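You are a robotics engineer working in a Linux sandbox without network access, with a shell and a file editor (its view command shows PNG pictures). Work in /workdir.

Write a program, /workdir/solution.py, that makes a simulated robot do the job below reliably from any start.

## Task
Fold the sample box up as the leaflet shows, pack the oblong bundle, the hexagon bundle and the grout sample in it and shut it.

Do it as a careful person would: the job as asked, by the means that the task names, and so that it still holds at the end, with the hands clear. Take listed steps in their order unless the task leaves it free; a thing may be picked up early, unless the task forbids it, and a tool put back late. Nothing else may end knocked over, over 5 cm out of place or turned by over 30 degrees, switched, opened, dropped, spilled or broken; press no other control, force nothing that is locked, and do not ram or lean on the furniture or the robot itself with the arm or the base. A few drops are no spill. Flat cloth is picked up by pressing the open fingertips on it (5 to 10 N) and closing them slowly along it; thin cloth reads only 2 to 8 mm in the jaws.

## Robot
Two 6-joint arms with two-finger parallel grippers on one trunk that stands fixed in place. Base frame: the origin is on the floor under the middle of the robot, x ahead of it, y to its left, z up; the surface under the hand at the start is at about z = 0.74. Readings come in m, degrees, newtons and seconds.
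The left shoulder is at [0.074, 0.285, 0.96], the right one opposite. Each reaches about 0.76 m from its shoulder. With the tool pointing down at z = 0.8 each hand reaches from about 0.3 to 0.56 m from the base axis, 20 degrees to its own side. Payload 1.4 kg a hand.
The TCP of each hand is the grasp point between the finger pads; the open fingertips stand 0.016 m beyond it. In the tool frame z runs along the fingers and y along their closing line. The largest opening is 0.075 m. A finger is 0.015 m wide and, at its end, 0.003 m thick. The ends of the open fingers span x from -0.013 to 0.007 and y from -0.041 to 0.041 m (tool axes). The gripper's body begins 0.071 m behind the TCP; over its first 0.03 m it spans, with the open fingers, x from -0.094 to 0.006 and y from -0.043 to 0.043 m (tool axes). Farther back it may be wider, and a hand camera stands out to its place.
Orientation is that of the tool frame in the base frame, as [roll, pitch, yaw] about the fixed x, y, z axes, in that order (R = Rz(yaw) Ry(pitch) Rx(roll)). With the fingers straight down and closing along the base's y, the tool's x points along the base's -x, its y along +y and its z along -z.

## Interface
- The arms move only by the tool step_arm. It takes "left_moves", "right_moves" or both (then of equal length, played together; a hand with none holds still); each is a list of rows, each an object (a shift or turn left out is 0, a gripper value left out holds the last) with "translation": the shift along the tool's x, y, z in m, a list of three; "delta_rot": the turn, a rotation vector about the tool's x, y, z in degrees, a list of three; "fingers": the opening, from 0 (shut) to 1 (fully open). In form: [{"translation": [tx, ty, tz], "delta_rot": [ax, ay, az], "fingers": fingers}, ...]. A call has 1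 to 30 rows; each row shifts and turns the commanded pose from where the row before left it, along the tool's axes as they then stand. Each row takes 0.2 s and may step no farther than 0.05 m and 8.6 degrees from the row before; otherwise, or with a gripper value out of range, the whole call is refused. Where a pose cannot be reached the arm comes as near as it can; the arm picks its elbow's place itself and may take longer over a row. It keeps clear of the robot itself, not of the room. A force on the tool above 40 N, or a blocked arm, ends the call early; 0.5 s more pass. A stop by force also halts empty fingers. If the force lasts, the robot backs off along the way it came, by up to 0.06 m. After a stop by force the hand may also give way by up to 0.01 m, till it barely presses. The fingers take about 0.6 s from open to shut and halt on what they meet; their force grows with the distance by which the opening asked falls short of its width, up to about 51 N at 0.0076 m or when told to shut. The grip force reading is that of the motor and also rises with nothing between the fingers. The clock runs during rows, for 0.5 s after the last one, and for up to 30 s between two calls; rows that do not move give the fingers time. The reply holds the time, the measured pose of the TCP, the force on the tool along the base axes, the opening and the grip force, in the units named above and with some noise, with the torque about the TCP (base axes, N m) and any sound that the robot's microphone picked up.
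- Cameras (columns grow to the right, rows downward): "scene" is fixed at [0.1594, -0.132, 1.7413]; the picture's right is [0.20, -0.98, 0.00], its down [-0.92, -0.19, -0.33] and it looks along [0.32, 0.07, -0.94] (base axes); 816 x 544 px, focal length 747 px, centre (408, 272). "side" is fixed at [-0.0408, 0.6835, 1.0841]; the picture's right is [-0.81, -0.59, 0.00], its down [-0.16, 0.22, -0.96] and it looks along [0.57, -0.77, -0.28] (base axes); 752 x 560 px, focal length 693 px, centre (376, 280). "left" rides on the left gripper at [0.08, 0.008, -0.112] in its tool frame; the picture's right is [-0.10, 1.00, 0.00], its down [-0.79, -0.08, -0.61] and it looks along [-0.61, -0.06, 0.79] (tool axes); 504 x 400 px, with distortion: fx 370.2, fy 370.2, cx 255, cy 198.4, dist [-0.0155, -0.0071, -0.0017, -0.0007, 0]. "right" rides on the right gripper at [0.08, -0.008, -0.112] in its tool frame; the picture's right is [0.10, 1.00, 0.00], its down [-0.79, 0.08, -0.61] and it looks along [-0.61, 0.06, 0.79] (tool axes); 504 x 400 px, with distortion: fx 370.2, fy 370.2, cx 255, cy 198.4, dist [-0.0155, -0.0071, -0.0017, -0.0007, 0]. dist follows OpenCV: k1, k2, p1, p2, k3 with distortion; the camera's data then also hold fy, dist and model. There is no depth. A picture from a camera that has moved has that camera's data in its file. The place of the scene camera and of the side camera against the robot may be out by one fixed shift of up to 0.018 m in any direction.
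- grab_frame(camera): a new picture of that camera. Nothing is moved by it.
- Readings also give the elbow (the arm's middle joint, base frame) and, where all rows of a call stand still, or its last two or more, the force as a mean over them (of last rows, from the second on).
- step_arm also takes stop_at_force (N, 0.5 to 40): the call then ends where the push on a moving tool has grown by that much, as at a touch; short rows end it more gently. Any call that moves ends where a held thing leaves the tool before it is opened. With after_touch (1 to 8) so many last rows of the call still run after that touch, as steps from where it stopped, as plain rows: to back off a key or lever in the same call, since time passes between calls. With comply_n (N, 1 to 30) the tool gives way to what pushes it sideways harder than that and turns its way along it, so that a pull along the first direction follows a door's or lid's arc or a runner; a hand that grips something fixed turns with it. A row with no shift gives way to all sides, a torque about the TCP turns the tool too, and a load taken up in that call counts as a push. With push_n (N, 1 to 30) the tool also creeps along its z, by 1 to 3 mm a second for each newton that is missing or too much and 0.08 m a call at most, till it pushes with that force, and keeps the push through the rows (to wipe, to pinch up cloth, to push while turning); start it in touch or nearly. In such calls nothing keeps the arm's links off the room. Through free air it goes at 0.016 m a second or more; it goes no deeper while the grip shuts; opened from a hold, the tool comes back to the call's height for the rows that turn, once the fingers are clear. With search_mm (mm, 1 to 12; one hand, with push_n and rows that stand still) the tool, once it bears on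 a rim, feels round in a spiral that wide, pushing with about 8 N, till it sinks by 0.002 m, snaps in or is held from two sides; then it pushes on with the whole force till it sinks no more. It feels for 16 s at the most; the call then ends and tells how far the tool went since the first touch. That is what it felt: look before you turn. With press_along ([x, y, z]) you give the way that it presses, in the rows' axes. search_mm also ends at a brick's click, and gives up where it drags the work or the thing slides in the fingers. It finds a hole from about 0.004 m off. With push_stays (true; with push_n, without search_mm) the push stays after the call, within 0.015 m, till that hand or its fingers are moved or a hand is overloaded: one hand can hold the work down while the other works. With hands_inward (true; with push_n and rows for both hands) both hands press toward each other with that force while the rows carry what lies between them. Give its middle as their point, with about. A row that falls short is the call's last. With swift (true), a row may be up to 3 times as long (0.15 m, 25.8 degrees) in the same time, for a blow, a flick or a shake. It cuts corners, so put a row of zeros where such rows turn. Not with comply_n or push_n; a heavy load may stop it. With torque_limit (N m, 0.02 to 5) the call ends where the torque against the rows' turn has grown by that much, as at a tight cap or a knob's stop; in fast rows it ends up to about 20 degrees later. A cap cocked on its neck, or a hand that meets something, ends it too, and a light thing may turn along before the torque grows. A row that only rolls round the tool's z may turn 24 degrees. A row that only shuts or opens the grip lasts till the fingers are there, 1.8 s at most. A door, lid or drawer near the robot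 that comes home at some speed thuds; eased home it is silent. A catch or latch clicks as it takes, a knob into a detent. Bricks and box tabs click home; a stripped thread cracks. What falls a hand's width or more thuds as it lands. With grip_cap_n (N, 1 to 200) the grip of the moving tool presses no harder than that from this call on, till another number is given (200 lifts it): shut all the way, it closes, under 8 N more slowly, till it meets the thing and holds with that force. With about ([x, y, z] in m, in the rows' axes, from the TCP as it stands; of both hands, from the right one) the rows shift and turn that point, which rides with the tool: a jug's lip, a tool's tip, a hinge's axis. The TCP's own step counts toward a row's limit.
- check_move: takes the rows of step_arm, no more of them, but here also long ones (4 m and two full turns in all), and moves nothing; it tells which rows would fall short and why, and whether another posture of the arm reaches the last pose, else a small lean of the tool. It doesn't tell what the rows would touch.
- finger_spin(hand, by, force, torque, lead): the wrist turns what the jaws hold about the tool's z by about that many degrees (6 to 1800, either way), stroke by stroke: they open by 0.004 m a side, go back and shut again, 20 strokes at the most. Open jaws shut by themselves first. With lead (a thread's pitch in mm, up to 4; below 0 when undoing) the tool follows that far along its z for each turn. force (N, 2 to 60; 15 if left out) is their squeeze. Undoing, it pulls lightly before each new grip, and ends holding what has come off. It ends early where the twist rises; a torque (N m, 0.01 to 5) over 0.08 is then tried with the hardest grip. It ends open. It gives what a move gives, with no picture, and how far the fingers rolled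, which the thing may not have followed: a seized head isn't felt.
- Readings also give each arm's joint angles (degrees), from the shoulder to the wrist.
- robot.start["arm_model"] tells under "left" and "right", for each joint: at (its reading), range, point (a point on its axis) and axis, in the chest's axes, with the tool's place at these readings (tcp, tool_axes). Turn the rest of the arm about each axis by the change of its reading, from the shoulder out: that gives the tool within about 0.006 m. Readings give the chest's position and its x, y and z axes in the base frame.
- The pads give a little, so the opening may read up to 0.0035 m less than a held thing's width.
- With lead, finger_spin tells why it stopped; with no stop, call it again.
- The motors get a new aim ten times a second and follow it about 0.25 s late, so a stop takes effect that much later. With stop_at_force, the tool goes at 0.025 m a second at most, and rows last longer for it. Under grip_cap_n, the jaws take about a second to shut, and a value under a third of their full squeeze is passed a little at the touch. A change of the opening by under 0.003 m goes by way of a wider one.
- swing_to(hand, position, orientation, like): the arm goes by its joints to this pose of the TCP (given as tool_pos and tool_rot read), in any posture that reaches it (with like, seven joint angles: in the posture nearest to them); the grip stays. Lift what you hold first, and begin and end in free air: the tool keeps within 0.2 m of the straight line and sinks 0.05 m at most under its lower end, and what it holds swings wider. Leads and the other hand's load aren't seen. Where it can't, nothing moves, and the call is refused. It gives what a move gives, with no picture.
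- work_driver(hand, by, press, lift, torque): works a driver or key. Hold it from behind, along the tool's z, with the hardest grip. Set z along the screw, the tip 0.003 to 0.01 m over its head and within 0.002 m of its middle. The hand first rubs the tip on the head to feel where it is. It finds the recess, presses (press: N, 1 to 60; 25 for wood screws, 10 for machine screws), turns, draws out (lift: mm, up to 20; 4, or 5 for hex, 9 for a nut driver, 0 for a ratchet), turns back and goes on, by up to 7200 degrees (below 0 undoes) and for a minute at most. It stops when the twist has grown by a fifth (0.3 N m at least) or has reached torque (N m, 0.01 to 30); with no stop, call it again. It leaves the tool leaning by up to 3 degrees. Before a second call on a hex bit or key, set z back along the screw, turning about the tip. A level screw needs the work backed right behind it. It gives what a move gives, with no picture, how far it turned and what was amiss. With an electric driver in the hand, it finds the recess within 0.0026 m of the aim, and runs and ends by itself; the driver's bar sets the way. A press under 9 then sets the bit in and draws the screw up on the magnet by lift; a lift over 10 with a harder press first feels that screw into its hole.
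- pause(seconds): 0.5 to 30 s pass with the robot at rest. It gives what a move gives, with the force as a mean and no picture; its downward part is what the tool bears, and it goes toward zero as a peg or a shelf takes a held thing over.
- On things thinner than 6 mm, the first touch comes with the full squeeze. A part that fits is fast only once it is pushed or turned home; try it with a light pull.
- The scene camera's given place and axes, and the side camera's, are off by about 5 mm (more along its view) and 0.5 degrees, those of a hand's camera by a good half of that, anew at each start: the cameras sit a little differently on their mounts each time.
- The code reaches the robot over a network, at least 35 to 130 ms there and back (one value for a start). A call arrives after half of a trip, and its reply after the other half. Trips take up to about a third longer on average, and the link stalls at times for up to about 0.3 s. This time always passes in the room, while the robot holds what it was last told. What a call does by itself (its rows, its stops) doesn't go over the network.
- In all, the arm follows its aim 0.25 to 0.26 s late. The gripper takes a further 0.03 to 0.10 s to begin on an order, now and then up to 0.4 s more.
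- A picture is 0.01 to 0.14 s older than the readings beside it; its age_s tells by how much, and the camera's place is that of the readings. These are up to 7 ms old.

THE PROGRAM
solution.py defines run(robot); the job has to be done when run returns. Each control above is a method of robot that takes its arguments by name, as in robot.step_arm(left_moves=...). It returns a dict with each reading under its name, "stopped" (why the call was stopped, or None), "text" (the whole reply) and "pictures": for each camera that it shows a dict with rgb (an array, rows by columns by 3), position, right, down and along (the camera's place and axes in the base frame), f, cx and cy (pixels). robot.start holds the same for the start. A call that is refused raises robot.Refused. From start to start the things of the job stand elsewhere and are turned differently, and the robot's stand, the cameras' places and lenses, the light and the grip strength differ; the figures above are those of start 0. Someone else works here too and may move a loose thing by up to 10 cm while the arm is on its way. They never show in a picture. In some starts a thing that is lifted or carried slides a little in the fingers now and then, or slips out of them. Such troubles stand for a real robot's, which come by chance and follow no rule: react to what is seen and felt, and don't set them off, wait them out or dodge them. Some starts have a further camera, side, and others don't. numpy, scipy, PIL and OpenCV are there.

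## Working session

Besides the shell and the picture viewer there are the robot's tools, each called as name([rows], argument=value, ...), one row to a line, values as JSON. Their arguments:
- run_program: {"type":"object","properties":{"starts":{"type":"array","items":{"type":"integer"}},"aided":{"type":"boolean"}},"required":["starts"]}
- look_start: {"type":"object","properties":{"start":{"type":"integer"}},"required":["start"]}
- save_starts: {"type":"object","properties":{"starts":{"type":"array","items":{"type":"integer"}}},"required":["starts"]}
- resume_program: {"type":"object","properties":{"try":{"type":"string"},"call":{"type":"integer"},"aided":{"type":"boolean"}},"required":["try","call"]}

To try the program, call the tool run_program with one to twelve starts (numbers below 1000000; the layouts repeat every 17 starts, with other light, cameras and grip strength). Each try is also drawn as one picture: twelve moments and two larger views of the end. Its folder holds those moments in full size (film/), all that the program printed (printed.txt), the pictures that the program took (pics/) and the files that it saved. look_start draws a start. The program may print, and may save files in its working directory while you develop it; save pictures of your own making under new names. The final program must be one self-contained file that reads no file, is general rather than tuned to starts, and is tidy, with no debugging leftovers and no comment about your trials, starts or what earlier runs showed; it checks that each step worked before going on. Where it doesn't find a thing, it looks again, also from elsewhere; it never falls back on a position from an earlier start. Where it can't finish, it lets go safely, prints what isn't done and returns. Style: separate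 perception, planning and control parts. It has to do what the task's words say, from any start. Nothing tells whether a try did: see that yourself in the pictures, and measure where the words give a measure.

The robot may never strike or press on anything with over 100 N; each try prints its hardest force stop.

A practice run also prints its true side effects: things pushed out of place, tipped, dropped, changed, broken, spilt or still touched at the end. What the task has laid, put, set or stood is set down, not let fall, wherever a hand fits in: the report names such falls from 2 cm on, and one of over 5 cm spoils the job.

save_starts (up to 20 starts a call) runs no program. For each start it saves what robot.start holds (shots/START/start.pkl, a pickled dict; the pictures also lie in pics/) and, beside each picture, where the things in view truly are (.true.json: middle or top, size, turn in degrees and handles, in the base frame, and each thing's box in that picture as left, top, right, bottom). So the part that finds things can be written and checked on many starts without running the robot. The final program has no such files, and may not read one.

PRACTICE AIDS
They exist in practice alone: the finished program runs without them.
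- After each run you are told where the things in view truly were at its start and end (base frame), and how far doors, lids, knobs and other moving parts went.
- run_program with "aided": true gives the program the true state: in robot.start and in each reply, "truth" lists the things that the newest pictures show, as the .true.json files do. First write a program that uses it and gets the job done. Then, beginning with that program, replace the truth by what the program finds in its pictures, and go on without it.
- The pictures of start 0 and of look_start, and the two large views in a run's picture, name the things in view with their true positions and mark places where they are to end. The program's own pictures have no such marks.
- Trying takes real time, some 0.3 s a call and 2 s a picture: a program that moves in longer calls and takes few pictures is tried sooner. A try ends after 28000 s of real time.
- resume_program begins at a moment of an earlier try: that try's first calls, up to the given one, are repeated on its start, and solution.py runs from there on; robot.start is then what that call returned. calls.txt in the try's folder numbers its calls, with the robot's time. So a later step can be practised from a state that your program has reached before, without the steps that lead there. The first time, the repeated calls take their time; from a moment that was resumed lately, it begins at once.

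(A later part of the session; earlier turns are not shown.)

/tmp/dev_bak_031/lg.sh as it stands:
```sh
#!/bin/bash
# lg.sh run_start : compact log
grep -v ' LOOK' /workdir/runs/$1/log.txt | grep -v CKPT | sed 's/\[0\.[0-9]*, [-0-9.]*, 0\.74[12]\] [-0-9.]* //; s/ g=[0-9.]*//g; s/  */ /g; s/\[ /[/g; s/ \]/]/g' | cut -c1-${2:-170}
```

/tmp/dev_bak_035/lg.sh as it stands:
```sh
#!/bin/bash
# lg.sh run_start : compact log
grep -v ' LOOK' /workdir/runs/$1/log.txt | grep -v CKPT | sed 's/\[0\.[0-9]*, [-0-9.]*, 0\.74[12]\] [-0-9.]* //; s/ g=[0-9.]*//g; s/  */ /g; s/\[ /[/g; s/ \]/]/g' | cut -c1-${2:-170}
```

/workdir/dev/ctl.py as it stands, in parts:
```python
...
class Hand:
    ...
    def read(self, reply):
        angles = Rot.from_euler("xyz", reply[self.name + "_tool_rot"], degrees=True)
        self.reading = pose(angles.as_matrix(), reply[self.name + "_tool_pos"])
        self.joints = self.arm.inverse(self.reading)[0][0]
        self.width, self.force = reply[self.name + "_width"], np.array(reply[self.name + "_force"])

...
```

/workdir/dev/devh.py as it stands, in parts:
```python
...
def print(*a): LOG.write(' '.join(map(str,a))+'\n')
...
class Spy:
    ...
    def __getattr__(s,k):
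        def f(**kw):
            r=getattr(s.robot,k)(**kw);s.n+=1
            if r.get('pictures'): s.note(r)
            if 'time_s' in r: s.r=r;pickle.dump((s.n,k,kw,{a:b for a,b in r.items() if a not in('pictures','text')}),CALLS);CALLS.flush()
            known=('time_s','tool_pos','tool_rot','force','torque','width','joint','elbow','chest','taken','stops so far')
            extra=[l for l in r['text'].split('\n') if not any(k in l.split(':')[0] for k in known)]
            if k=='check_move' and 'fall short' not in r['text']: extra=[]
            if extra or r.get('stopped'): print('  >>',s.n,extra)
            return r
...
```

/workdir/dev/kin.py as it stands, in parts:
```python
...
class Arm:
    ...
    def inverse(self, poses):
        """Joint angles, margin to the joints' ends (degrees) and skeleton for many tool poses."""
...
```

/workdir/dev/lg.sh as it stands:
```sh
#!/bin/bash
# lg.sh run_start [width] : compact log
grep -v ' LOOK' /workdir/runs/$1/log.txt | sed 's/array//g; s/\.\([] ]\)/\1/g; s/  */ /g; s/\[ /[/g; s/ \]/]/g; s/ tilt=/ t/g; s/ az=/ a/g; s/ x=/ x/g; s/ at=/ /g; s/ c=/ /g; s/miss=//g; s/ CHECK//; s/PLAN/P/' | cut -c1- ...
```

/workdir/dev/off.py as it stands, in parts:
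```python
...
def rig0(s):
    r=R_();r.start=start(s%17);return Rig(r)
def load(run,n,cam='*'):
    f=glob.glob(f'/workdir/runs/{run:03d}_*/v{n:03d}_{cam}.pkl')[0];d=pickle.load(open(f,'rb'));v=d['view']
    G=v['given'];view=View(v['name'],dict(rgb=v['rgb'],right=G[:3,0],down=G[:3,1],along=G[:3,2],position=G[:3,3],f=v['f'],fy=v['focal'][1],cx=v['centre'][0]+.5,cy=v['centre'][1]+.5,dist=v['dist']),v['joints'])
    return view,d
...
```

```bash
cd /workdir; dev/lg.sh 036_start3 | grep -v -e SPOT -e ' pinched' -e ' turned' -e ' back [0-9]' -e taken -e ' put '
```

```text
P 2 carry grout sample 0.43 - | -
P 27 carry hexagon bundle 0.92 - | -
P 53 carry oblong bundle 1.68 - | -
DONE moving the samples aside 79 t=100 
P 79 lift near 0.05 l 0.05 [-72 -55 3] t7 a106 x82 | -
 91 rolled 0 l: w=49.0 [-5 -1 7]
P 94 lift near 0.06 l 0.06 [-72 -55 3] t7 a106 x82 | -
 106 rolled 0 l: w=54.2 [-5 -1 6]
P 109 lift near 0.21 l 0.21 [-72 0 3] t7 a106 x82 | -
 121 rolled 0 l: w=62.5 [1 -3 3]
P 125 near 2.64 r 1.14 -55.0 t32 a-112 x-112 | l 0.33 [25 -55 3] t24 a60 x150
 141 over near=54 0 l: w=0.1 [0 -2 2] r: w=0.0 [2 1 1]
 170 over near=143 nbe=-18 nfe=-18 0 l: w=0.1 [2 -2 2] r: w=0.0 [10 1 -1]
DONE the near side 177 t=246 near=86 nfe=-11 nbe=-11
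P 177 slide [35 2 40] 1 0.00 l 0.00 [-122 0 0] t3 a-180 x90 | -
the far side: no place for the idle hand
P 181 slide [33 2 20] 1 0.02 l 0.02 [-122 -55 0] t3 a-180 x90 | -
 >> 184 ['the left forearm leant on something, up to 4 N']
P 192 lift far 0.68 l 0.68 [72 55 3] t7 a74 x98 | -
 >> 194 ['the right forearm leant on something, up to 46 N', 'hardest press of base, trunk or arm so far: 46 N', 'stopped in row 11 (right hand): the 
the far side: a move was stopped: stopped in row 11 (right hand): the arm was blocked (forearm on something outside); the commanded pose is now the me
P 196 lift far 0.69 l 0.69 [72 0 3] t7 a74 x98 | -
 >> 198 ['the right forearm leant on something, up to 5 N', 'hardest press of base, trunk or arm so far: 46 N']
 >> 201 ['hardest press of base, trunk or arm so far: 46 N']
 >> 203 ['hardest press of base, trunk or arm so far: 46 N']
 >> 204 ['hardest press of base, trunk or arm so far: 46 N']
 >> 205 ['hardest press of base, trunk or arm so far: 46 N']
 >> 206 ['hardest press of base, trunk or arm so far: 46 N']
 >> 207 ['hardest press of base, trunk or arm so far: 46 N']
 >> 208 ['hardest press of base, trunk or arm so far: 46 N']
 >> 209 ['hardest press of base, trunk or arm so far: 46 N']
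 209 rolled 0 l: w=54.7 [11 -3 7]
 >> 210 ['hardest press of base, trunk or arm so far: 46 N']
P 212 lift far 0.59 l 0.59 [72 28 3] t7 a74 x98 | -
 >> 214 ['hardest press of base, trunk or arm so far: 46 N']
 >> 217 ['hardest press of base, trunk or arm so far: 46 N']
 >> 219 ['hardest press of base, trunk or arm so far: 46 N']
 >> 220 ['hardest press of base, trunk or arm so far: 46 N']
 >> 221 ['hardest press of base, trunk or arm so far: 46 N']
 >> 222 ['hardest press of base, trunk or arm so far: 46 N']
 >> 223 ['hardest press of base, trunk or arm so far: 46 N']
 >> 224 ['hardest press of base, trunk or arm so far: 46 N']
 >> 225 ['hardest press of base, trunk or arm so far: 46 N']
 225 rolled 0 l: w=51.2 [12 -5 8]
 >> 226 ['hardest press of base, trunk or arm so far: 46 N']
P 228 lift far 0.80 l 0.80 [72 55 3] t7 a80 x105 | -
 >> 230 ['hardest press of base, trunk or arm so far: 46 N']
 >> 233 ['hardest press of base, trunk or arm so far: 46 N']
 >> 235 ['hardest press of base, trunk or arm so far: 46 N']
 >> 236 ['hardest press of base, trunk or arm so far: 46 N']
 >> 237 ['hardest press of base, trunk or arm so far: 46 N']
 >> 238 ['hardest press of base, trunk or arm so far: 46 N']
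 >> 239 ['hardest press of base, trunk or arm so far: 46 N']
 >> 240 ['hardest press of base, trunk or arm so far: 46 N']
 >> 241 ['hardest press of base, trunk or arm so far: 46 N']
 241 rolled 0 l: w=64.5 [4 -5 4]
 >> 242 ['hardest press of base, trunk or arm so far: 46 N']
 >> 243 ['hardest press of base, trunk or arm so far: 46 N']
P 245 far 0.88 l 0.59 55.0 t32 a68 x174 | r 0.10 [0 30 3] t12 a180 x119
 >> 247 ['hardest press of base, trunk or arm so far: 46 N']
 >> 250 ['hardest press of base, trunk or arm so far: 46 N']
 >> 251 ['hardest press of base, trunk or arm so far: 46 N']
 >> 252 ['hardest press of base, trunk or arm so far: 46 N']
 >> 253 ['hardest press of base, trunk or arm so far: 46 N']
 >> 254 ['hardest press of base, trunk or arm so far: 46 N']
 >> 255 ['hardest press of base, trunk or arm so far: 46 N']
 >> 256 ['hardest press of base, trunk or arm so far: 46 N']
 >> 257 ['hardest press of base, trunk or arm so far: 46 N']
 >> 258 ['hardest press of base, trunk or arm so far: 46 N']
 >> 259 ['hardest press of base, trunk or arm so far: 46 N']
 >> 260 ['hardest press of base, trunk or arm so far: 46 N']
 >> 261 ['hardest press of base, trunk or arm so far: 46 N']
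 >> 262 ['hardest press of base, trunk or arm so far: 46 N']
 264 over far=62 0 l: w=0.2 [5 -3 2] r: w=0.0 [-8 8 1]
 >> 265 ['hardest press of base, trunk or arm so far: 46 N']
 >> 266 ['hardest press of base, trunk or arm so far: 46 N']
 >> 267 ['hardest press of base, trunk or arm so far: 46 N']
 >> 268 ['hardest press of base, trunk or arm so far: 46 N']
 >> 269 ['hardest press of base, trunk or arm so far: 46 N']
 >> 270 ['hardest press of base, trunk or arm so far: 46 N']
 >> 271 ['hardest press of base, trunk or arm so far: 46 N']
 >> 272 ['hardest press of base, trunk or arm so far: 46 N']
 >> 273 ['hardest press of base, trunk or arm so far: 46 N']
 >> 274 ['hardest press of base, trunk or arm so far: 46 N']
 >> 275 ['hardest press of base, trunk or arm so far: 46 N']
 >> 276 ['hardest press of base, trunk or arm so far: 46 N']
 >> 277 ['hardest press of base, trunk or arm so far: 46 N']
 >> 278 ['hardest press of base, trunk or arm so far: 46 N']
 >> 279 ['hardest press of base, trunk or arm so far: 46 N']
 >> 280 ['hardest press of base, trunk or arm so far: 46 N']
 >> 281 ['hardest press of base, trunk or arm so far: 46 N']
 >> 282 ['hardest press of base, trunk or arm so far: 46 N']
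 >> 283 ['hardest press of base, trunk or arm so far: 46 N']
 >> 284 ['hardest press of base, trunk or arm so far: 46 N']
 >> 285 ['hardest press of base, trunk or arm so far: 46 N']
 >> 286 ['hardest press of base, trunk or arm so far: 46 N']
 >> 287 ['hardest press of base, trunk or arm so far: 46 N']
 >> 288 ['hardest press of base, trunk or arm so far: 46 N']
 >> 289 ['hardest press of base, trunk or arm so far: 46 N']
 >> 290 ['hardest press of base, trunk or arm so far: 46 N']
 >> 291 ['hardest press of base, trunk or arm so far: 46 N']
 >> 292 ['hardest press of base, trunk or arm so far: 46 N']
 >> 293 ['hardest press of base, trunk or arm so far: 46 N']
 295 over far=148 fbe=-31 ffe=-31 0 l: w=0.2 [-6 -3 -1] r: w=0.0 [-8 7 0]
 >> 296 ['hardest press of base, trunk or arm so far: 46 N']
 >> 297 ['hardest press of base, trunk or arm so far: 46 N']
 >> 298 ['hardest press of base, trunk or arm so far: 46 N']
 >> 299 ['hardest press of base, trunk or arm so far: 46 N']
DONE the far side 302 t=429 near=84 nfe=-8 nbe=-11 far=93 ffe=-34 fbe=-33
P 302 near front ear 150 lead 0 0.91 r 0.17 [-121 -116 0] t17 a-117 x83 | l 0.15 [50 165 3] t12 a60 x179
 >> 304 ['hardest press of base, trunk or arm so far: 46 N']
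 >> 307 ['hardest press of base, trunk or arm so far: 46 N']
 >> 308 ['hardest press of base, trunk or arm so far: 46 N']
 >> 309 ['hardest press of base, trunk or arm so far: 46 N']
 >> 310 ['hardest press of base, trunk or arm so far: 46 N']
 >> 311 ['hardest press of base, trunk or arm so far: 46 N']
 >> 312 ['hardest press of base, trunk or arm so far: 46 N']
 >> 313 ['hardest press of base, trunk or arm so far: 46 N']
 >> 316 ['hardest press of base, trunk or arm so far: 46 N']
 >> 317 ['hardest press of base, trunk or arm so far: 46 N']
 >> 318 ['hardest press of base, trunk or arm so far: 46 N']
 >> 319 ['hardest press of base, trunk or arm so far: 46 N']
 >> 320 ['hardest press of base, trunk or arm so far: 46 N']
DONE the near front ear 323 t=465 near=87 nfe=83 nbe=-11 far=92 ffe=-34 fbe=-33
P 323 far front ear 150 lead 22 1.38 r 0.72 [121 -116 0] t20 a-85 x-76 | l 0.00 [50 165 3] t0 a-180 x-150
 >> 325 ['hardest press of base, trunk or arm so far: 46 N']
 >> 328 ['hardest press of base, trunk or arm so far: 46 N']
 >> 329 ['hardest press of base, trunk or arm so far: 46 N']
 >> 330 ['hardest press of base, trunk or arm so far: 46 N']
 >> 331 ['hardest press of base, trunk or arm so far: 46 N']
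 >> 332 ['hardest press of base, trunk or arm so far: 46 N']
 >> 333 ['hardest press of base, trunk or arm so far: 46 N']
 >> 334 ['hardest press of base, trunk or arm so far: 46 N']
 >> 335 ['hardest press of base, trunk or arm so far: 46 N']
 >> 336 ['hardest press of base, trunk or arm so far: 46 N']
 >> 339 ['hardest press of base, trunk or arm so far: 46 N']
 >> 340 ['hardest press of base, trunk or arm so far: 46 N']
 >> 341 ['hardest press of base, trunk or arm so far: 46 N']
 >> 342 ['hardest press of base, trunk or arm so far: 46 N']
 >> 343 ['hardest press of base, trunk or arm so far: 46 N']
DONE the far front ear 346 t=507 near=87 nfe=83 nbe=-11 far=89 ffe=83 fbe=-33
P 346 slide [37 2 0] 1 0.00 l 0.00 [-122 -55 0] t3 a-180 x90 | -
 >> 348 ['hardest press of base, trunk or arm so far: 46 N']
 >> 351 ['hardest press of base, trunk or arm so far: 46 N']
 >> 352 ['hardest press of base, trunk or arm so far: 46 N']
 >> 353 ['hardest press of base, trunk or arm so far: 46 N']
 >> 354 ['hardest press of base, trunk or arm so far: 46 N']
 >> 355 ['hardest press of base, trunk or arm so far: 46 N']
 >> 356 ['hardest press of base, trunk or arm so far: 46 N']
P 358 near back ear 150 lead 44 1.17 l 0.15 [-121 116 0] t18 a66 x-123 | r 0.07 [-50 -165 3] t12 a-120 x150
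 >> 360 ['hardest press of base, trunk or arm so far: 46 N']
 >> 361 ['hardest press of base, trunk or arm so far: 46 N']
 >> 364 ['hardest press of base, trunk or arm so far: 46 N']
 >> 365 ['hardest press of base, trunk or arm so far: 46 N']
 >> 366 ['hardest press of base, trunk or arm so far: 46 N']
 >> 367 ['hardest press of base, trunk or arm so far: 46 N']
 >> 368 ['hardest press of base, trunk or arm so far: 46 N']
 >> 369 ['hardest press of base, trunk or arm so far: 46 N']
 >> 372 ['hardest press of base, trunk or arm so far: 46 N']
 >> 373 ['hardest press of base, trunk or arm so far: 46 N']
 >> 374 ['hardest press of base, trunk or arm so far: 46 N']
 >> 375 ['hardest press of base, trunk or arm so far: 46 N']
 >> 376 ['hardest press of base, trunk or arm so far: 46 N']
DONE the near back ear 379 t=580 near=87 nfe=29 nbe=84 far=89 ffe=83 fbe=-33
P 379 far back ear 150 lead 0 1.22 l 0.88 [121 116 0] t20 a56 x57 | r 0.00 [50 -165 3] t0 a-180 x180
 >> 381 ['hardest press of base, trunk or arm so far: 46 N']
 >> 384 ['hardest press of base, trunk or arm so far: 46 N']
 >> 385 ['hardest press of base, trunk or arm so far: 46 N']
 >> 386 ['hardest press of base, trunk or arm so far: 46 N']
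 >> 387 ['hardest press of base, trunk or arm so far: 46 N']
 >> 388 ['hardest press of base, trunk or arm so far: 46 N']
 >> 389 ['hardest press of base, trunk or arm so far: 46 N']
 >> 390 ['hardest press of base, trunk or arm so far: 46 N']
 >> 393 ['hardest press of base, trunk or arm so far: 46 N']
 >> 394 ['hardest press of base, trunk or arm so far: 46 N']
 >> 395 ['hardest press of base, trunk or arm so far: 46 N']
 >> 396 ['hardest press of base, trunk or arm so far: 46 N']
 >> 397 ['hardest press of base, trunk or arm so far: 46 N']
DONE the far back ear 400 t=625 near=87 nfe=29 nbe=84 far=90 ffe=83 fbe=84
P 400 lift front 0.45 r 0.45 [-15 -119 3] t19 a-179 x171 | -
 >> 402 ['hardest press of base, trunk or arm so far: 46 N']
 >> 405 ['hardest press of base, trunk or arm so far: 46 N']
 >> 407 ['hardest press of base, trunk or arm so far: 46 N']
 >> 408 ['hardest press of base, trunk or arm so far: 46 N']
 >> 409 ['hardest press of base, trunk or arm so far: 46 N']
 >> 410 ['hardest press of base, trunk or arm so far: 46 N']
 >> 411 ["right hand out of reach, approached as far as the arm can: row 8 (row 8: the arm would meet the robot's body; short by 0.011 m and 2.0 degre
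the front wall: a move was stopped: out of reach
 >> 412 ["right hand out of reach, approached as far as the arm can: row 1 (row 1: the arm would meet the robot's body; short by 0.005 m and 1.0 degre
P 414 lift front 1.08 r 1.08 [-15 -119 3] t18 a174 x164 | -
 >> 416 ["right hand out of reach, approached as far as the arm can: row 1 (row 1: the arm would meet the robot's body; short by 0.016 m and 1.0 degre
the front wall: a move was stopped: out of reach
 >> 417 ["right hand out of reach, approached as far as the arm can: row 1 (row 1: the arm would meet the robot's body; short by 0.005 m and 1.0 degre
P 419 lift front 0.94 r 0.94 [-8 -119 3] t19 a-179 x171 | -
 >> 421 ['hardest press of base, trunk or arm so far: 46 N']
 >> 424 ["right hand out of reach, approached as far as the arm can: row 4 (row 4: the arm would meet the robot's body; short by 0.009 m and 0.0 degre
the front wall: a move was stopped: out of reach
 >> 425 ["right hand out of reach, approached as far as the arm can: row 1 (row 1: the arm would meet the robot's body; short by 0.004 m and 1.0 degre
P 427 lift front 0.72 r 0.72 [-15 -119 3] t19 a-179 x171 | -
 >> 429 ['hardest press of base, trunk or arm so far: 46 N']
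 >> 432 ['hardest press of base, trunk or arm so far: 46 N']
 >> 434 ['hardest press of base, trunk or arm so far: 46 N']
 >> 435 ['hardest press of base, trunk or arm so far: 46 N']
 >> 436 ['hardest press of base, trunk or arm so far: 46 N']
 >> 437 ['hardest press of base, trunk or arm so far: 46 N']
 >> 438 ["right hand out of reach, approached as far as the arm can: row 7 (row 7: the arm would meet the robot's body; short by 0.014 m and 3.0 degre
the front wall: a move was stopped: out of reach
 >> 439 ["right hand out of reach, approached as far as the arm can: row 1 (row 1: the arm would meet the robot's body; short by 0.004 m and 1.0 degre
DONE the front wall 442 t=684 near=86 nfe=32 nbe=84 far=91 ffe=83 fbe=84
FAILURE the front wall
```

```bash
cd /workdir; sed -i "s/'taken','stops so far')/'taken','stops so far','hardest press')/" dev/devh.py; cat > dev/lg.sh <<'E'
#!/bin/bash
# lg.sh run_start [width] : compact log
grep -v -e ' LOOK' -e "\['hardest press" /workdir/runs/$1/log.txt | sed "s/, 'hardest press[^']*'//; s/array//g; s/\.\([] ]\)/\1/g; s/  */ /g; s/\[ /[/g; s/ \]/]/g; s/ tilt=/ t/g; s/ az=/ a/g; s/ x=/ x/g; s/ at=/ /g; s/ c=/ /g; s/miss=//g; s/ CHECK//; s/PLAN/P/; s/hand out of reach, approached as far as the arm can/OOR/; s/; the commanded pose is now the measured one//; s/ (the readings are from after the stop)//; s/the force on the tool passed its limit/FORCE/" | cut -c1-${2:-130}
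E
cat > dev/ls.sh <<'E'
#!/bin/bash
/workdir/dev/lg.sh $1 $2 | grep -v -e SPOT -e ' pinched' -e ' turned' -e '[0-9] back ' -e taken -e ' put ' -e 'a move was stopped' -e 'P [0-9]* carry'
E
chmod +x dev/ls.sh; dev/ls.sh 036_start9 | awk '/DONE the far back ear/{f=1} f||/>>|:  *[a-z]* [a-z]* [a-z]/' | head -70; for s in 0 1 8 12; do echo == $s; dev/ls.sh 036_start$s | grep -e '>>' -e '^the ' -e FAIL -e 'P [0-9]* lift' -e rolled | sed 's/ | -//; s/P [0-9]* lift//' | awk '/rolled/{printf " -> %s\n",$5;next}{printf "%s%s",$0,(/>>|^the|FAIL/?"\n":"")}'; done
```

```text
 >> 206 ['stopped in row 1 (left hand): FORCE at 40 N']
 >> 338 ['right OOR: row 3 (row 3: the arm would meet the other arm; short by 0.003 m and 5.0 degrees)']
 >> 339 ['right OOR: row 1 (row 1: the arm would meet the other arm; short by 0.004 m and 1.0 degrees)']
 >> 392 ['stopped in row 5 (right hand): the held thing left the tool']
DONE the far back ear 448 t=771 near=87 nfe=61 nbe=83 far=88 ffe=73 fbe=84
P 448 lift front 0.21 r 0.21 [-15 -119 3] t7 a-164 x172 | -
 461 rolled 0 r: w=60.8 [2 -2 3]
P 465 lift front 0.72 r 0.72 [-15 -119 3] t13 a-175 x171 | -
 476 rolled 0 r: w=58.4 [7 -1 4]
P 480 front 0.44 r 0.17 15.0 t16 a-90 x114 | l 0.25 [0 30 3] t12 a120 x-179
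 503 over far=79 ffe=85 front=72 inner=35 near=76 nfe=84 top=13 0 l: w=0.1 [0 -1 1]
DONE the front wall 509 t=861 front=33 top=6 inner=22 near=76 nfe=77 nbe=83 far=79 ffe=73 fbe=84
P 509 roll 0.62 r 0.02 15.0 t22 a-90 x180 | l 0.25 [-40 40 3] t12 a60 x29
 546 tucked far=85 ffe=90 front=90 inner=116 near=85 nfe=90 top=26 0 l: w=0.1 [3 -2 1] r: w=27.2 [-0 0 -6]
 549 squeezed far=87 ffe=90 front=91 inner=124 near=87 nfe=90 top=55 0 l: w=0.1 [3 -1 1] r: w=8.3 [-1 -2 -10]
 550 capped 0 l: w=0.1 [3 -1 1] r: w=8.3 [-1 -1 -9]
 553 wiped far=88 ffe=90 front=90 inner=119 near=88 nfe=90 top=60 0 l: w=0.1 [3 -1 1] r: w=8.4 [-0 -1 -4]
 555 capped 0 l: w=0.1 [3 -1 1] r: w=8.6 [-1 -1 -8]
 558 wiped far=88 ffe=90 front=90 inner=119 near=88 nfe=90 top=61 0 l: w=0.1 [3 -1 1] r: w=8.6 [-1 -1 -4]
 560 capped 0 l: w=0.1 [3 -1 1] r: w=8.7 [-1 -1 -7]
 563 wiped far=88 ffe=90 front=90 inner=119 near=88 nfe=90 top=61 0 l: w=0.1 [3 -1 1] r: w=9.2 [2 0 2]
 567 open far=88 ffe=90 front=89 inner=110 near=88 nfe=90 top=52 0 l: w=0.1 [3 -1 1] r: w=29.5 [-1 -2 -4]
P 571 roll 0.28 r 0.07 0.0 t22 a-90 x180 | l 0.19 [0 60 3] t12 a-150 x-150
 610 tucked front=54 inner=103 top=14 0 l: w=0.1 [1 1 1] r: w=48.7 [3 14 1]
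 613 squeezed ffe=88 front=67 inner=104 near=92 nfe=120 top=14 0 l: w=0.1 [-0 -1 1] r: w=48.2 [3 -3 -17]
 >> 614 ['right OOR: row 2 (row 2: the arm would meet the other arm; short by 0.002 m and 3.0 degrees)']
 >> 615 ['right OOR: row 5 (row 5: the arm would meet the other arm; short by 0.016 m and 0.0 degrees)']
 >> 616 ['left OOR: row 4 (row 4: the arm would meet the other arm; short by 0.009 m and 0.0 degrees)']
P 618 roll 0.61 r 0.35 0.0 t23 a-72 x-177 | l 0.11 [-40 40 3] t12 a180 x-149
 660 tucked ffe=82 front=35 inner=86 nbe=80 nfe=82 top=33 0 l: w=0.1 [22 -23 1] r: w=64.6 [-7 9 2]
 663 squeezed ffe=92 front=24 inner=114 nbe=80 nfe=92 top=40 0 l: w=0.1 [23 -25 2] r: w=0.2 [-5 -0 -17]
 664 capped 0 l: w=0.1 [23 -25 2] r: w=0.2 [-5 -0 -17]
 667 wiped far=92 ffe=91 front=24 inner=127 nbe=80 nfe=90 top=44 0 l: w=0.1 [23 -25 2] r: w=0.2 [-4 2 -0]
 669 capped 0 l: w=0.1 [23 -25 2] r: w=0.2 [-2 0 -5]
 672 wiped far=92 ffe=90 front=25 inner=127 nbe=80 nfe=90 top=44 0 l: w=0.1 [23 -25 2] r: w=0.2 [-3 2 -1]
 674 capped 0 l: w=0.1 [23 -25 2] r: w=0.2 [-1 0 -5]
 677 wiped far=92 ffe=90 front=25 inner=128 nbe=80 nfe=90 top=43 0 l: w=0.1 [23 -25 2] r: w=0.2 [-3 2 2]
 681 open front=14 inner=127 nbe=80 top=41 0 l: w=0.1 [23 -25 2] r: w=29.9 [-2 -4 -6]
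DONE the inner wall 686 t=1055 front=30 top=24 inner=76 near=84 nfe=77 nbe=66 far=85 ffe=78 fbe=84
FAILURE the inner wall
== 0
 >> 13 ['the right forearm leant on something, up to 19 N']
 >> 16 ['the right forearm leant on something, up to 20 N']
 >> 17 ['the right forearm leant on something, up to 22 N']
 >> 18 ['the right forearm leant on something, up to 26 N']
 >> 19 ['the right forearm leant on something, up to 32 N']
 >> 20 ['the right forearm leant on something, up to 42 N', 'stopped in row 3 (right hand): the arm was blocked (forearm on someth
 >> 22 ['the right forearm leant on something, up to 12 N', 'stopped in row 5 (right hand): the arm was blocked']
 far 0.83 l 0.83 [72 55 3] t7 a74 x98 -> w=49.6
 far 1.23 l 1.23 [72 55 3] t7 a74 x98 -> w=62.2
 near 0.05 l 0.05 [-72 28 3] t7 a106 x82 -> w=64.1
 >> 201 ['right hand would fall short: row 14, 15 (row 14: the arm would meet the other arm; short by 0.017 m and 3.0 degrees; no 
 >> 202 ['left hand would fall short: row 17 (row 17: the arm would meet the other arm; short by 0.006 m and 4.0 degrees; no clear
 >> 203 ['right hand would fall short: row 20 (row 20: the arm would meet the other arm; short by 0.019 m and 3.0 degrees; no clea
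 >> 204 ['right hand would fall short: row 28 (row 28: the arm would meet the other arm; short by 0.018 m and 2.0 degrees; no clea
 >> 205 ['right hand would fall short: row 12, 13 (row 12: the arm would meet the other arm; short by 0.038 m and 5.0 degrees; no 
 >> 206 ['right hand would fall short: row 28 (row 28: the arm would meet the other arm; short by 0.014 m and 2.0 degrees; no clea
the near side: no free way
 >> 212 ['right OOR: row 12 (row 12: the arm would meet the other arm; short by 0.029 m and 2.0 degrees)']
 >> 222 ['left hand would fall short: row 1, 2, 3, 4, 5, 6 (row 1: the arm would meet the other arm; short by 0.021 m and 6.0 degr
 >> 223 ['left hand would fall short: row 3 (row 3: the arm would meet the other arm; short by 0.014 m and 6.0 degrees; another po
 >> 224 ['left hand would fall short: row 1, 2 (row 1: the arm would meet the other arm; short by 0.014 m and 3.0 degrees; another
 front 2.18 r 2.18 [15 -119 3] t31 a177 x170 >> 369 ["right OOR: row 8 (row 8: the arm would meet the robot's body; short by 0.021 m and 4.0 degrees)"]
 front 2.97 r 2.97 [15 -119 3] t30 a170 x163 >> 397 ["right OOR: row 4 (row 4: the arm would meet the robot's body; short by 0.01 m and 2.0 degrees)"]
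 front 1.52 r 1.52 [-8 -119 3] t19 a-179 x171 front 1.92 r 1.92 [-15 -119 3] t13 a178 x164 -> w=46.9
 front 2.87 r 2.87 [0 -119 3] t18 a174 x164 >> 431 ["right OOR: row 9 (row 9: the arm would meet the robot's body; short by 0.013 m and 2.0 degrees)"]
FAILURE the front wall
== 1
 near 0.51 l 0.51 [-72 0 3] t7 a106 x82 -> w=52.9
 near 0.55 l 0.55 [-72 -55 3] t7 a106 x82 -> w=61.3
the far side: no place for the idle hand
 far 1.00 l 1.00 [72 55 3] t7 a74 x98 -> w=61.0
 front 2.11 r 2.11 [8 -119 3] t24 a171 x164 -> w=47.5
 front inf -the front wall: no way to lift the front
 front 3.19 r 3.19 [15 -119 3] t31 a177 x170 >> 415 ['stopped in row 9 (right hand): the arm was blocked (hand on something outside)']
 front 3.61 r 3.61 [15 -119 3] t30 a170 x163 >> 455 ["right OOR: row 8 (row 8: the arm would meet the robot's body; short by 0.016 m and 3.0 degrees)"]
 front inf -the front wall: no way to lift the front
FAILURE the front wall
== 8
 >> 27 ['the right forearm leant on something, up to 5 N']
 >> 29 ['the right forearm leant on something, up to 10 N']
 near 0.05 l 0.05 [-72 -28 3] t7 a106 x82 -> w=57.8
 near 0.07 l 0.07 [-72 -55 3] t7 a106 x82 -> w=59.7
 far 0.29 l 0.29 [72 55 3] t7 a74 x98 -> w=53.7
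 far 0.60 l 0.60 [72 55 3] t7 a74 x98 -> w=57.3
 front 2.84 r 2.84 [15 -119 3] t31 a177 x170 >> 354 ["right OOR: row 7 (row 7: the arm would meet the robot's body; short by 0.004 m and 1.0 degrees)"]
 front 1.83 r 1.83 [0 -119 3] t25 a178 x171 >> 362 ["right OOR: row 3 (row 3: the arm would meet the robot's body; short by 0.012 m and 0.0 degrees)"]
 front 1.56 r 1.56 [-8 -119 3] t19 a-179 x171 >> 376 ["right OOR: row 7 (row 7: the arm would meet the robot's body; short by 0.011 m and 2.0 degrees)"]
 front 1.32 r 1.32 [0 -119 3] t19 a-179 x171 >> 390 ["right OOR: row 5 (row 5: the arm would meet the robot's body; short by 0.016 m and 3.0 degrees)"]
FAILURE the front wall
== 12
 >> 55 ['stopped in row 2 (right hand): the held thing left the tool']
 near 0.05 l 0.05 [-72 -28 3] t7 a106 x82 -> w=53.9
 near 0.06 l 0.06 [-72 -55 3] t7 a106 x82 -> w=50.6
 far 0.56 l 0.56 [72 55 3] t7 a74 x98 -> w=48.3
 far 0.87 l 0.87 [72 55 3] t7 a74 x98 -> w=47.9
 far 0.97 l 0.97 [72 55 3] t7 a74 x98 -> w=52.7
 >> 331 ['the right forearm leant on something, up to 12 N']
 >> 334 ['the right forearm leant on something, up to 10 N']
 >> 335 ['the right forearm leant on something, up to 11 N']
 >> 336 ['the right forearm leant on something, up to 11 N']
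 >> 337 ['the right forearm leant on something, up to 11 N']
 >> 341 ['the right forearm leant on something, up to 10 N']
 front 2.21 r 2.21 [15 -119 3] t31 a177 x170 >> 439 ["right OOR: row 8 (row 8: the arm would meet the robot's body; short by 0.01 m and 2.0 degrees)"]
 front 3.26 r 3.26 [15 -119 3] t31 a177 x170 >> 467 ['stopped in row 3 (right hand): FORCE at 44 N']
 front 2.97 r 2.97 [15 -119 3] t30 a170 x163 >> 494 ["right OOR: row 9 (row 9: the arm would meet the robot's body; short by 0.01 m and 2.0 degrees)"]
 front inf -the front wall: no way to lift the front
FAILURE the front wall
```

```bash
cd /workdir; cat dev/mont.py dev/calls.py; ls runs/036_start0/pics | head -30 | tr '\n' ' '; cat > /tmp/a.py <<'E'
exec(open('/workdir/dev/off.py').read())
def calls(run):
    f=open(f'/workdir/runs/{run}/calls.pkl','rb');out={}
    try:
        while 1: c=pickle.load(f);out[c[0]]=c
    except EOFError: return out
for run,ns in (('036_start0',(12,13,16,20,22)),('036_start14',(15,16,35,55)),('036_start8',(26,27,29)),('036_start12',(331,334,341)),('036_start3',(184,194,198)),('036_start6',(55,56))):
    C=calls(run);rig=rig0(int(run.split('start')[1]))
    for n in ns:
        n=max(k for k in C if k<=n);r=C[n][3];h='left' if n==184 else 'right';H=rig.hands[h];H.read(r);sk=H.arm.inverse(H.reading)[2][0]
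        print(run[4:],n,'tcp',100*H.reading[:3,3],'q',H.joints.round(),'elbow',100*sk[1],'neck',100*sk[3],'wrist',100*sk[4],'F',H.force)
E
python3 /tmp/a.py
```

```text
import sys,glob
from PIL import Image,ImageDraw
# mont.py run cols width name...
run=glob.glob('/workdir/runs/'+(sys.argv[1] if '_' in sys.argv[1] else '%03d_*'%int(sys.argv[1])))[0];cols=int(sys.argv[2]);w=int(sys.argv[3])
fs=[]
for n in sys.argv[4:]: fs+=sorted(glob.glob(f'{run}/pics/{n}*.png')+glob.glob(f'{run}/{n}*.png')+glob.glob(f'{run}/{n}*.jpg'))
h=int(w*.78);M=Image.new('RGB',(cols*w,-(-len(fs)//cols)*h))
for i,f in enumerate(fs):
    im=Image.open(f).convert('RGB');k=min(w/im.width,h/im.height);im=im.resize((int(im.width*k),int(im.height*k)),Image.LANCZOS);ImageDraw.Draw(im).text((3,3),f.split('/')[-1],fill=(255,255,0));M.paste(im,(i%cols*w,i//cols*h))
M.save('/tmp/m.png')
import sys,pickle,glob
exec(open('/workdir/dev/off.py').read())
def calls(run):
    f=open(glob.glob(f'/workdir/runs/{run}*/calls.pkl')[0],'rb');out={}
    while 1:
        try: n,k,kw,r=pickle.load(f);out[n]=(k,kw,r)
        except EOFError: return out
if __name__=='__main__':
    C=calls(sys.argv[1])
    for n in range(int(sys.argv[2]),int(sys.argv[3])+1):
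        if n in C:
            k,kw,r=C[n];print(n,k,{a:(len(b) if isinstance(b,list) else b) for a,b in kw.items()},r['time_s'],r['stopped'])
            for h in HANDS: print('    ',h[0],np.array(r[h+'_tool_pos'])*1000,r[h+'_tool_rot'],r[h+'_force'],r[h+'_joint angles'],r[h+'_width'])
000_left.json 000_left.png 000_right.json 000_right.png 000_scene.json 000_scene.png 000_side.json 000_side.png 001_right.json 001_right.png 003_scene.json 003_scene.png 006_left.json 006_left.png 007_right.json 007_right.png 009_right.json 009_right.png 017_right.json 017_right.png 018_left.json 018_left.png 028_left.json 028_left.png 029_right.json 029_right.png 030_right.json 030_right.png 031_scene.json 031_scene.png start0 11 tcp [ 35.6 -23.4  80.9] q [  5.  25. 116.  41.  89.  52.] elbow [ 19.1 -28.8 119.9] neck [ 39.2 -26.9 104.7] wrist [ 39.  -26.9  97.4] F [-0.9  0.7 -2.3]
start0 13 tcp [ 34.5 -43.5  79.8] q [-34.  25. 119.  37.  89.  79.] elbow [ 16.9 -37.3 120. ] neck [ 33.  -48.  103.8] wrist [ 32.9 -47.9  96.4] F [2.1 5.3 0.6]
start0 16 tcp [ 34.5 -43.5  79.8] q [-34.  25. 119.  37.  89.  79.] elbow [ 16.9 -37.3 120. ] neck [ 33.  -48.  103.8] wrist [ 32.9 -47.9  96.4] F [ 2.2  5.4 -0.4]
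start0 20 tcp [ 35.5 -43.8  79.2] q [-33.  25. 120.  32.  89.  78.] elbow [ 17.1 -37.3 119.9] neck [ 32.8 -47.6 103.1] wrist [ 33.1 -47.8  95.7] F [ 0.9  1.1 -0.2]
start0 22 tcp [ 34.7 -43.3  81.8] q [-33.  21. 118.  40.  89.  79.] elbow [ 15.7 -36.4 120.6] neck [ 32.7 -47.7 105.7] wrist [ 32.8 -47.7  98.3] F [-0.4  1.1  0.5]
start14 14 tcp [ 46.3 -14.3  80.3] q [16. 46. 81. 53. 90. 76.] elbow [ 26.2 -24.4 114.4] neck [ 48.5 -18.2 104.3] wrist [ 48.5 -18.2  96.9] F [-2.1 -0.2 -2.1]
start14 16 tcp [ 49.9 -44.7  79.4] q [-22.  60.  57.  62.  90.  38.] elbow [ 29.  -39.3 109.3] neck [ 51.8 -48.5 103.5] wrist [ 51.9 -48.5  96.1] F [-1.2  0.7  0. ]
start14 35 tcp [ 34.6 -45.   82.8] q [-30.  28. 105.  49.  95.  35.] elbow [ 18.6 -37.2 119.2] neck [ 37.8 -48.1 106.9] wrist [ 37.6 -48.   99.5] F [ 0.1 -0.2 -0.4]
start14 55 tcp [ 46.1 -33.8  91.7] q [-28.  35.  93.  57.  42.  72.] elbow [ 21.3 -38.  117.5] neck [ 41.6 -48.6 106.8] wrist [ 40.9 -48.3  99.5] F [-0.5  0.5  0.1]
start8 24 tcp [ 50.4 -35.7  76.5] q [-13.  53.  79.  50.  89.  86.] elbow [ 28.4 -35.3 112. ] neck [ 50.1 -40.5 100.4] wrist [ 50.  -40.5  93. ] F [ 1.1 15.9  9.2]
start8 27 tcp [ 47.9 -35.1  81.2] q [-14.  50.  73.  66.  87.  86.] elbow [ 27.6 -35.4 113. ] neck [ 50.6 -41.2 104.6] wrist [ 49.5 -40.9  97.3] F [ 0.6 12.1 -7.9]
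start8 29 tcp [ 35.3 -20.2  81.8] q [ 25.  26. 112.  45.  90. -52.] elbow [ 18.4 -24.2 119.7] neck [ 37.3 -15.3 105.6] wrist [ 37.  -15.4  98.2] F [ 2.7  2.1 -1.6]
start12 331 tcp [ 40.5 -24.1 101.8] q [-20.  21. 112.  78.  14. 101.] elbow [ 16.8 -33.8 120.7] neck [ 37.5 -41.2 108.3] wrist [ 33.9 -40.  102. ] F [ 1.7  2.3 -0.3]
start12 334 tcp [ 40.5 -24.1 101.8] q [-20.  21. 112.  78.  14. 102.] elbow [ 16.7 -33.8 120.7] neck [ 37.4 -41.2 108.4] wrist [ 33.9 -40.  102. ] F [2.3 0.5 0.2]
start12 341 tcp [ 47.3 -14.4  84.1] q [ 14.  52.  62.  67.  62. -43.] elbow [ 28.2 -24.5 112.2] neck [ 52.2 -18.5 107.5] wrist [ 52.1 -18.5 100.1] F [-4.7 -0.7 -0.1]
start3 184 tcp [30.6  8.6 83.4] q [ 46.  29. 103.  49.  93. -27.] elbow [ 16.3  19.3 119.1] neck [ 31.7   3.3 107.2] wrist [31.6  3.5 99.8] F [ 2.  -1.5 -0.3]
start3 194 tcp [ 47.9 -23.9 105.3] q [-16.  30.  90.  66.  11.  88.] elbow [ 20.8 -34.1 118.8] neck [ 44.  -40.7 111.4] wrist [ 43.2 -40.4 104.1] F [0.2 1.9 0.5]
start3 198 tcp [ 35.9 -11.9 102.6] q [  2.  12. 114.  47.  21.  73.] elbow [ 13.5 -29.7 121.8] neck [ 36.8 -28.9 112.1] wrist [ 37.6 -28.8 104.7] F [-0.4  0.1 -0.6]
start6 55 tcp [ 36.3 -36.6  78.5] q [-23.  24. 126.  28.  55. -81.] elbow [ 17.7 -35.  120.1] neck [ 33.8 -42.  102. ] wrist [ 34.1 -42.1  94.6] F [ 8.7 30.  14.8]
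start6 56 tcp [ 36.1 -36.   78.5] q [-23.  25. 125.  30.  54. -79.] elbow [ 17.9 -35.2 120. ] neck [ 34.  -42.1 101.9] wrist [ 34.1 -42.2  94.5] F [-0.2  2.  -0.3]
```

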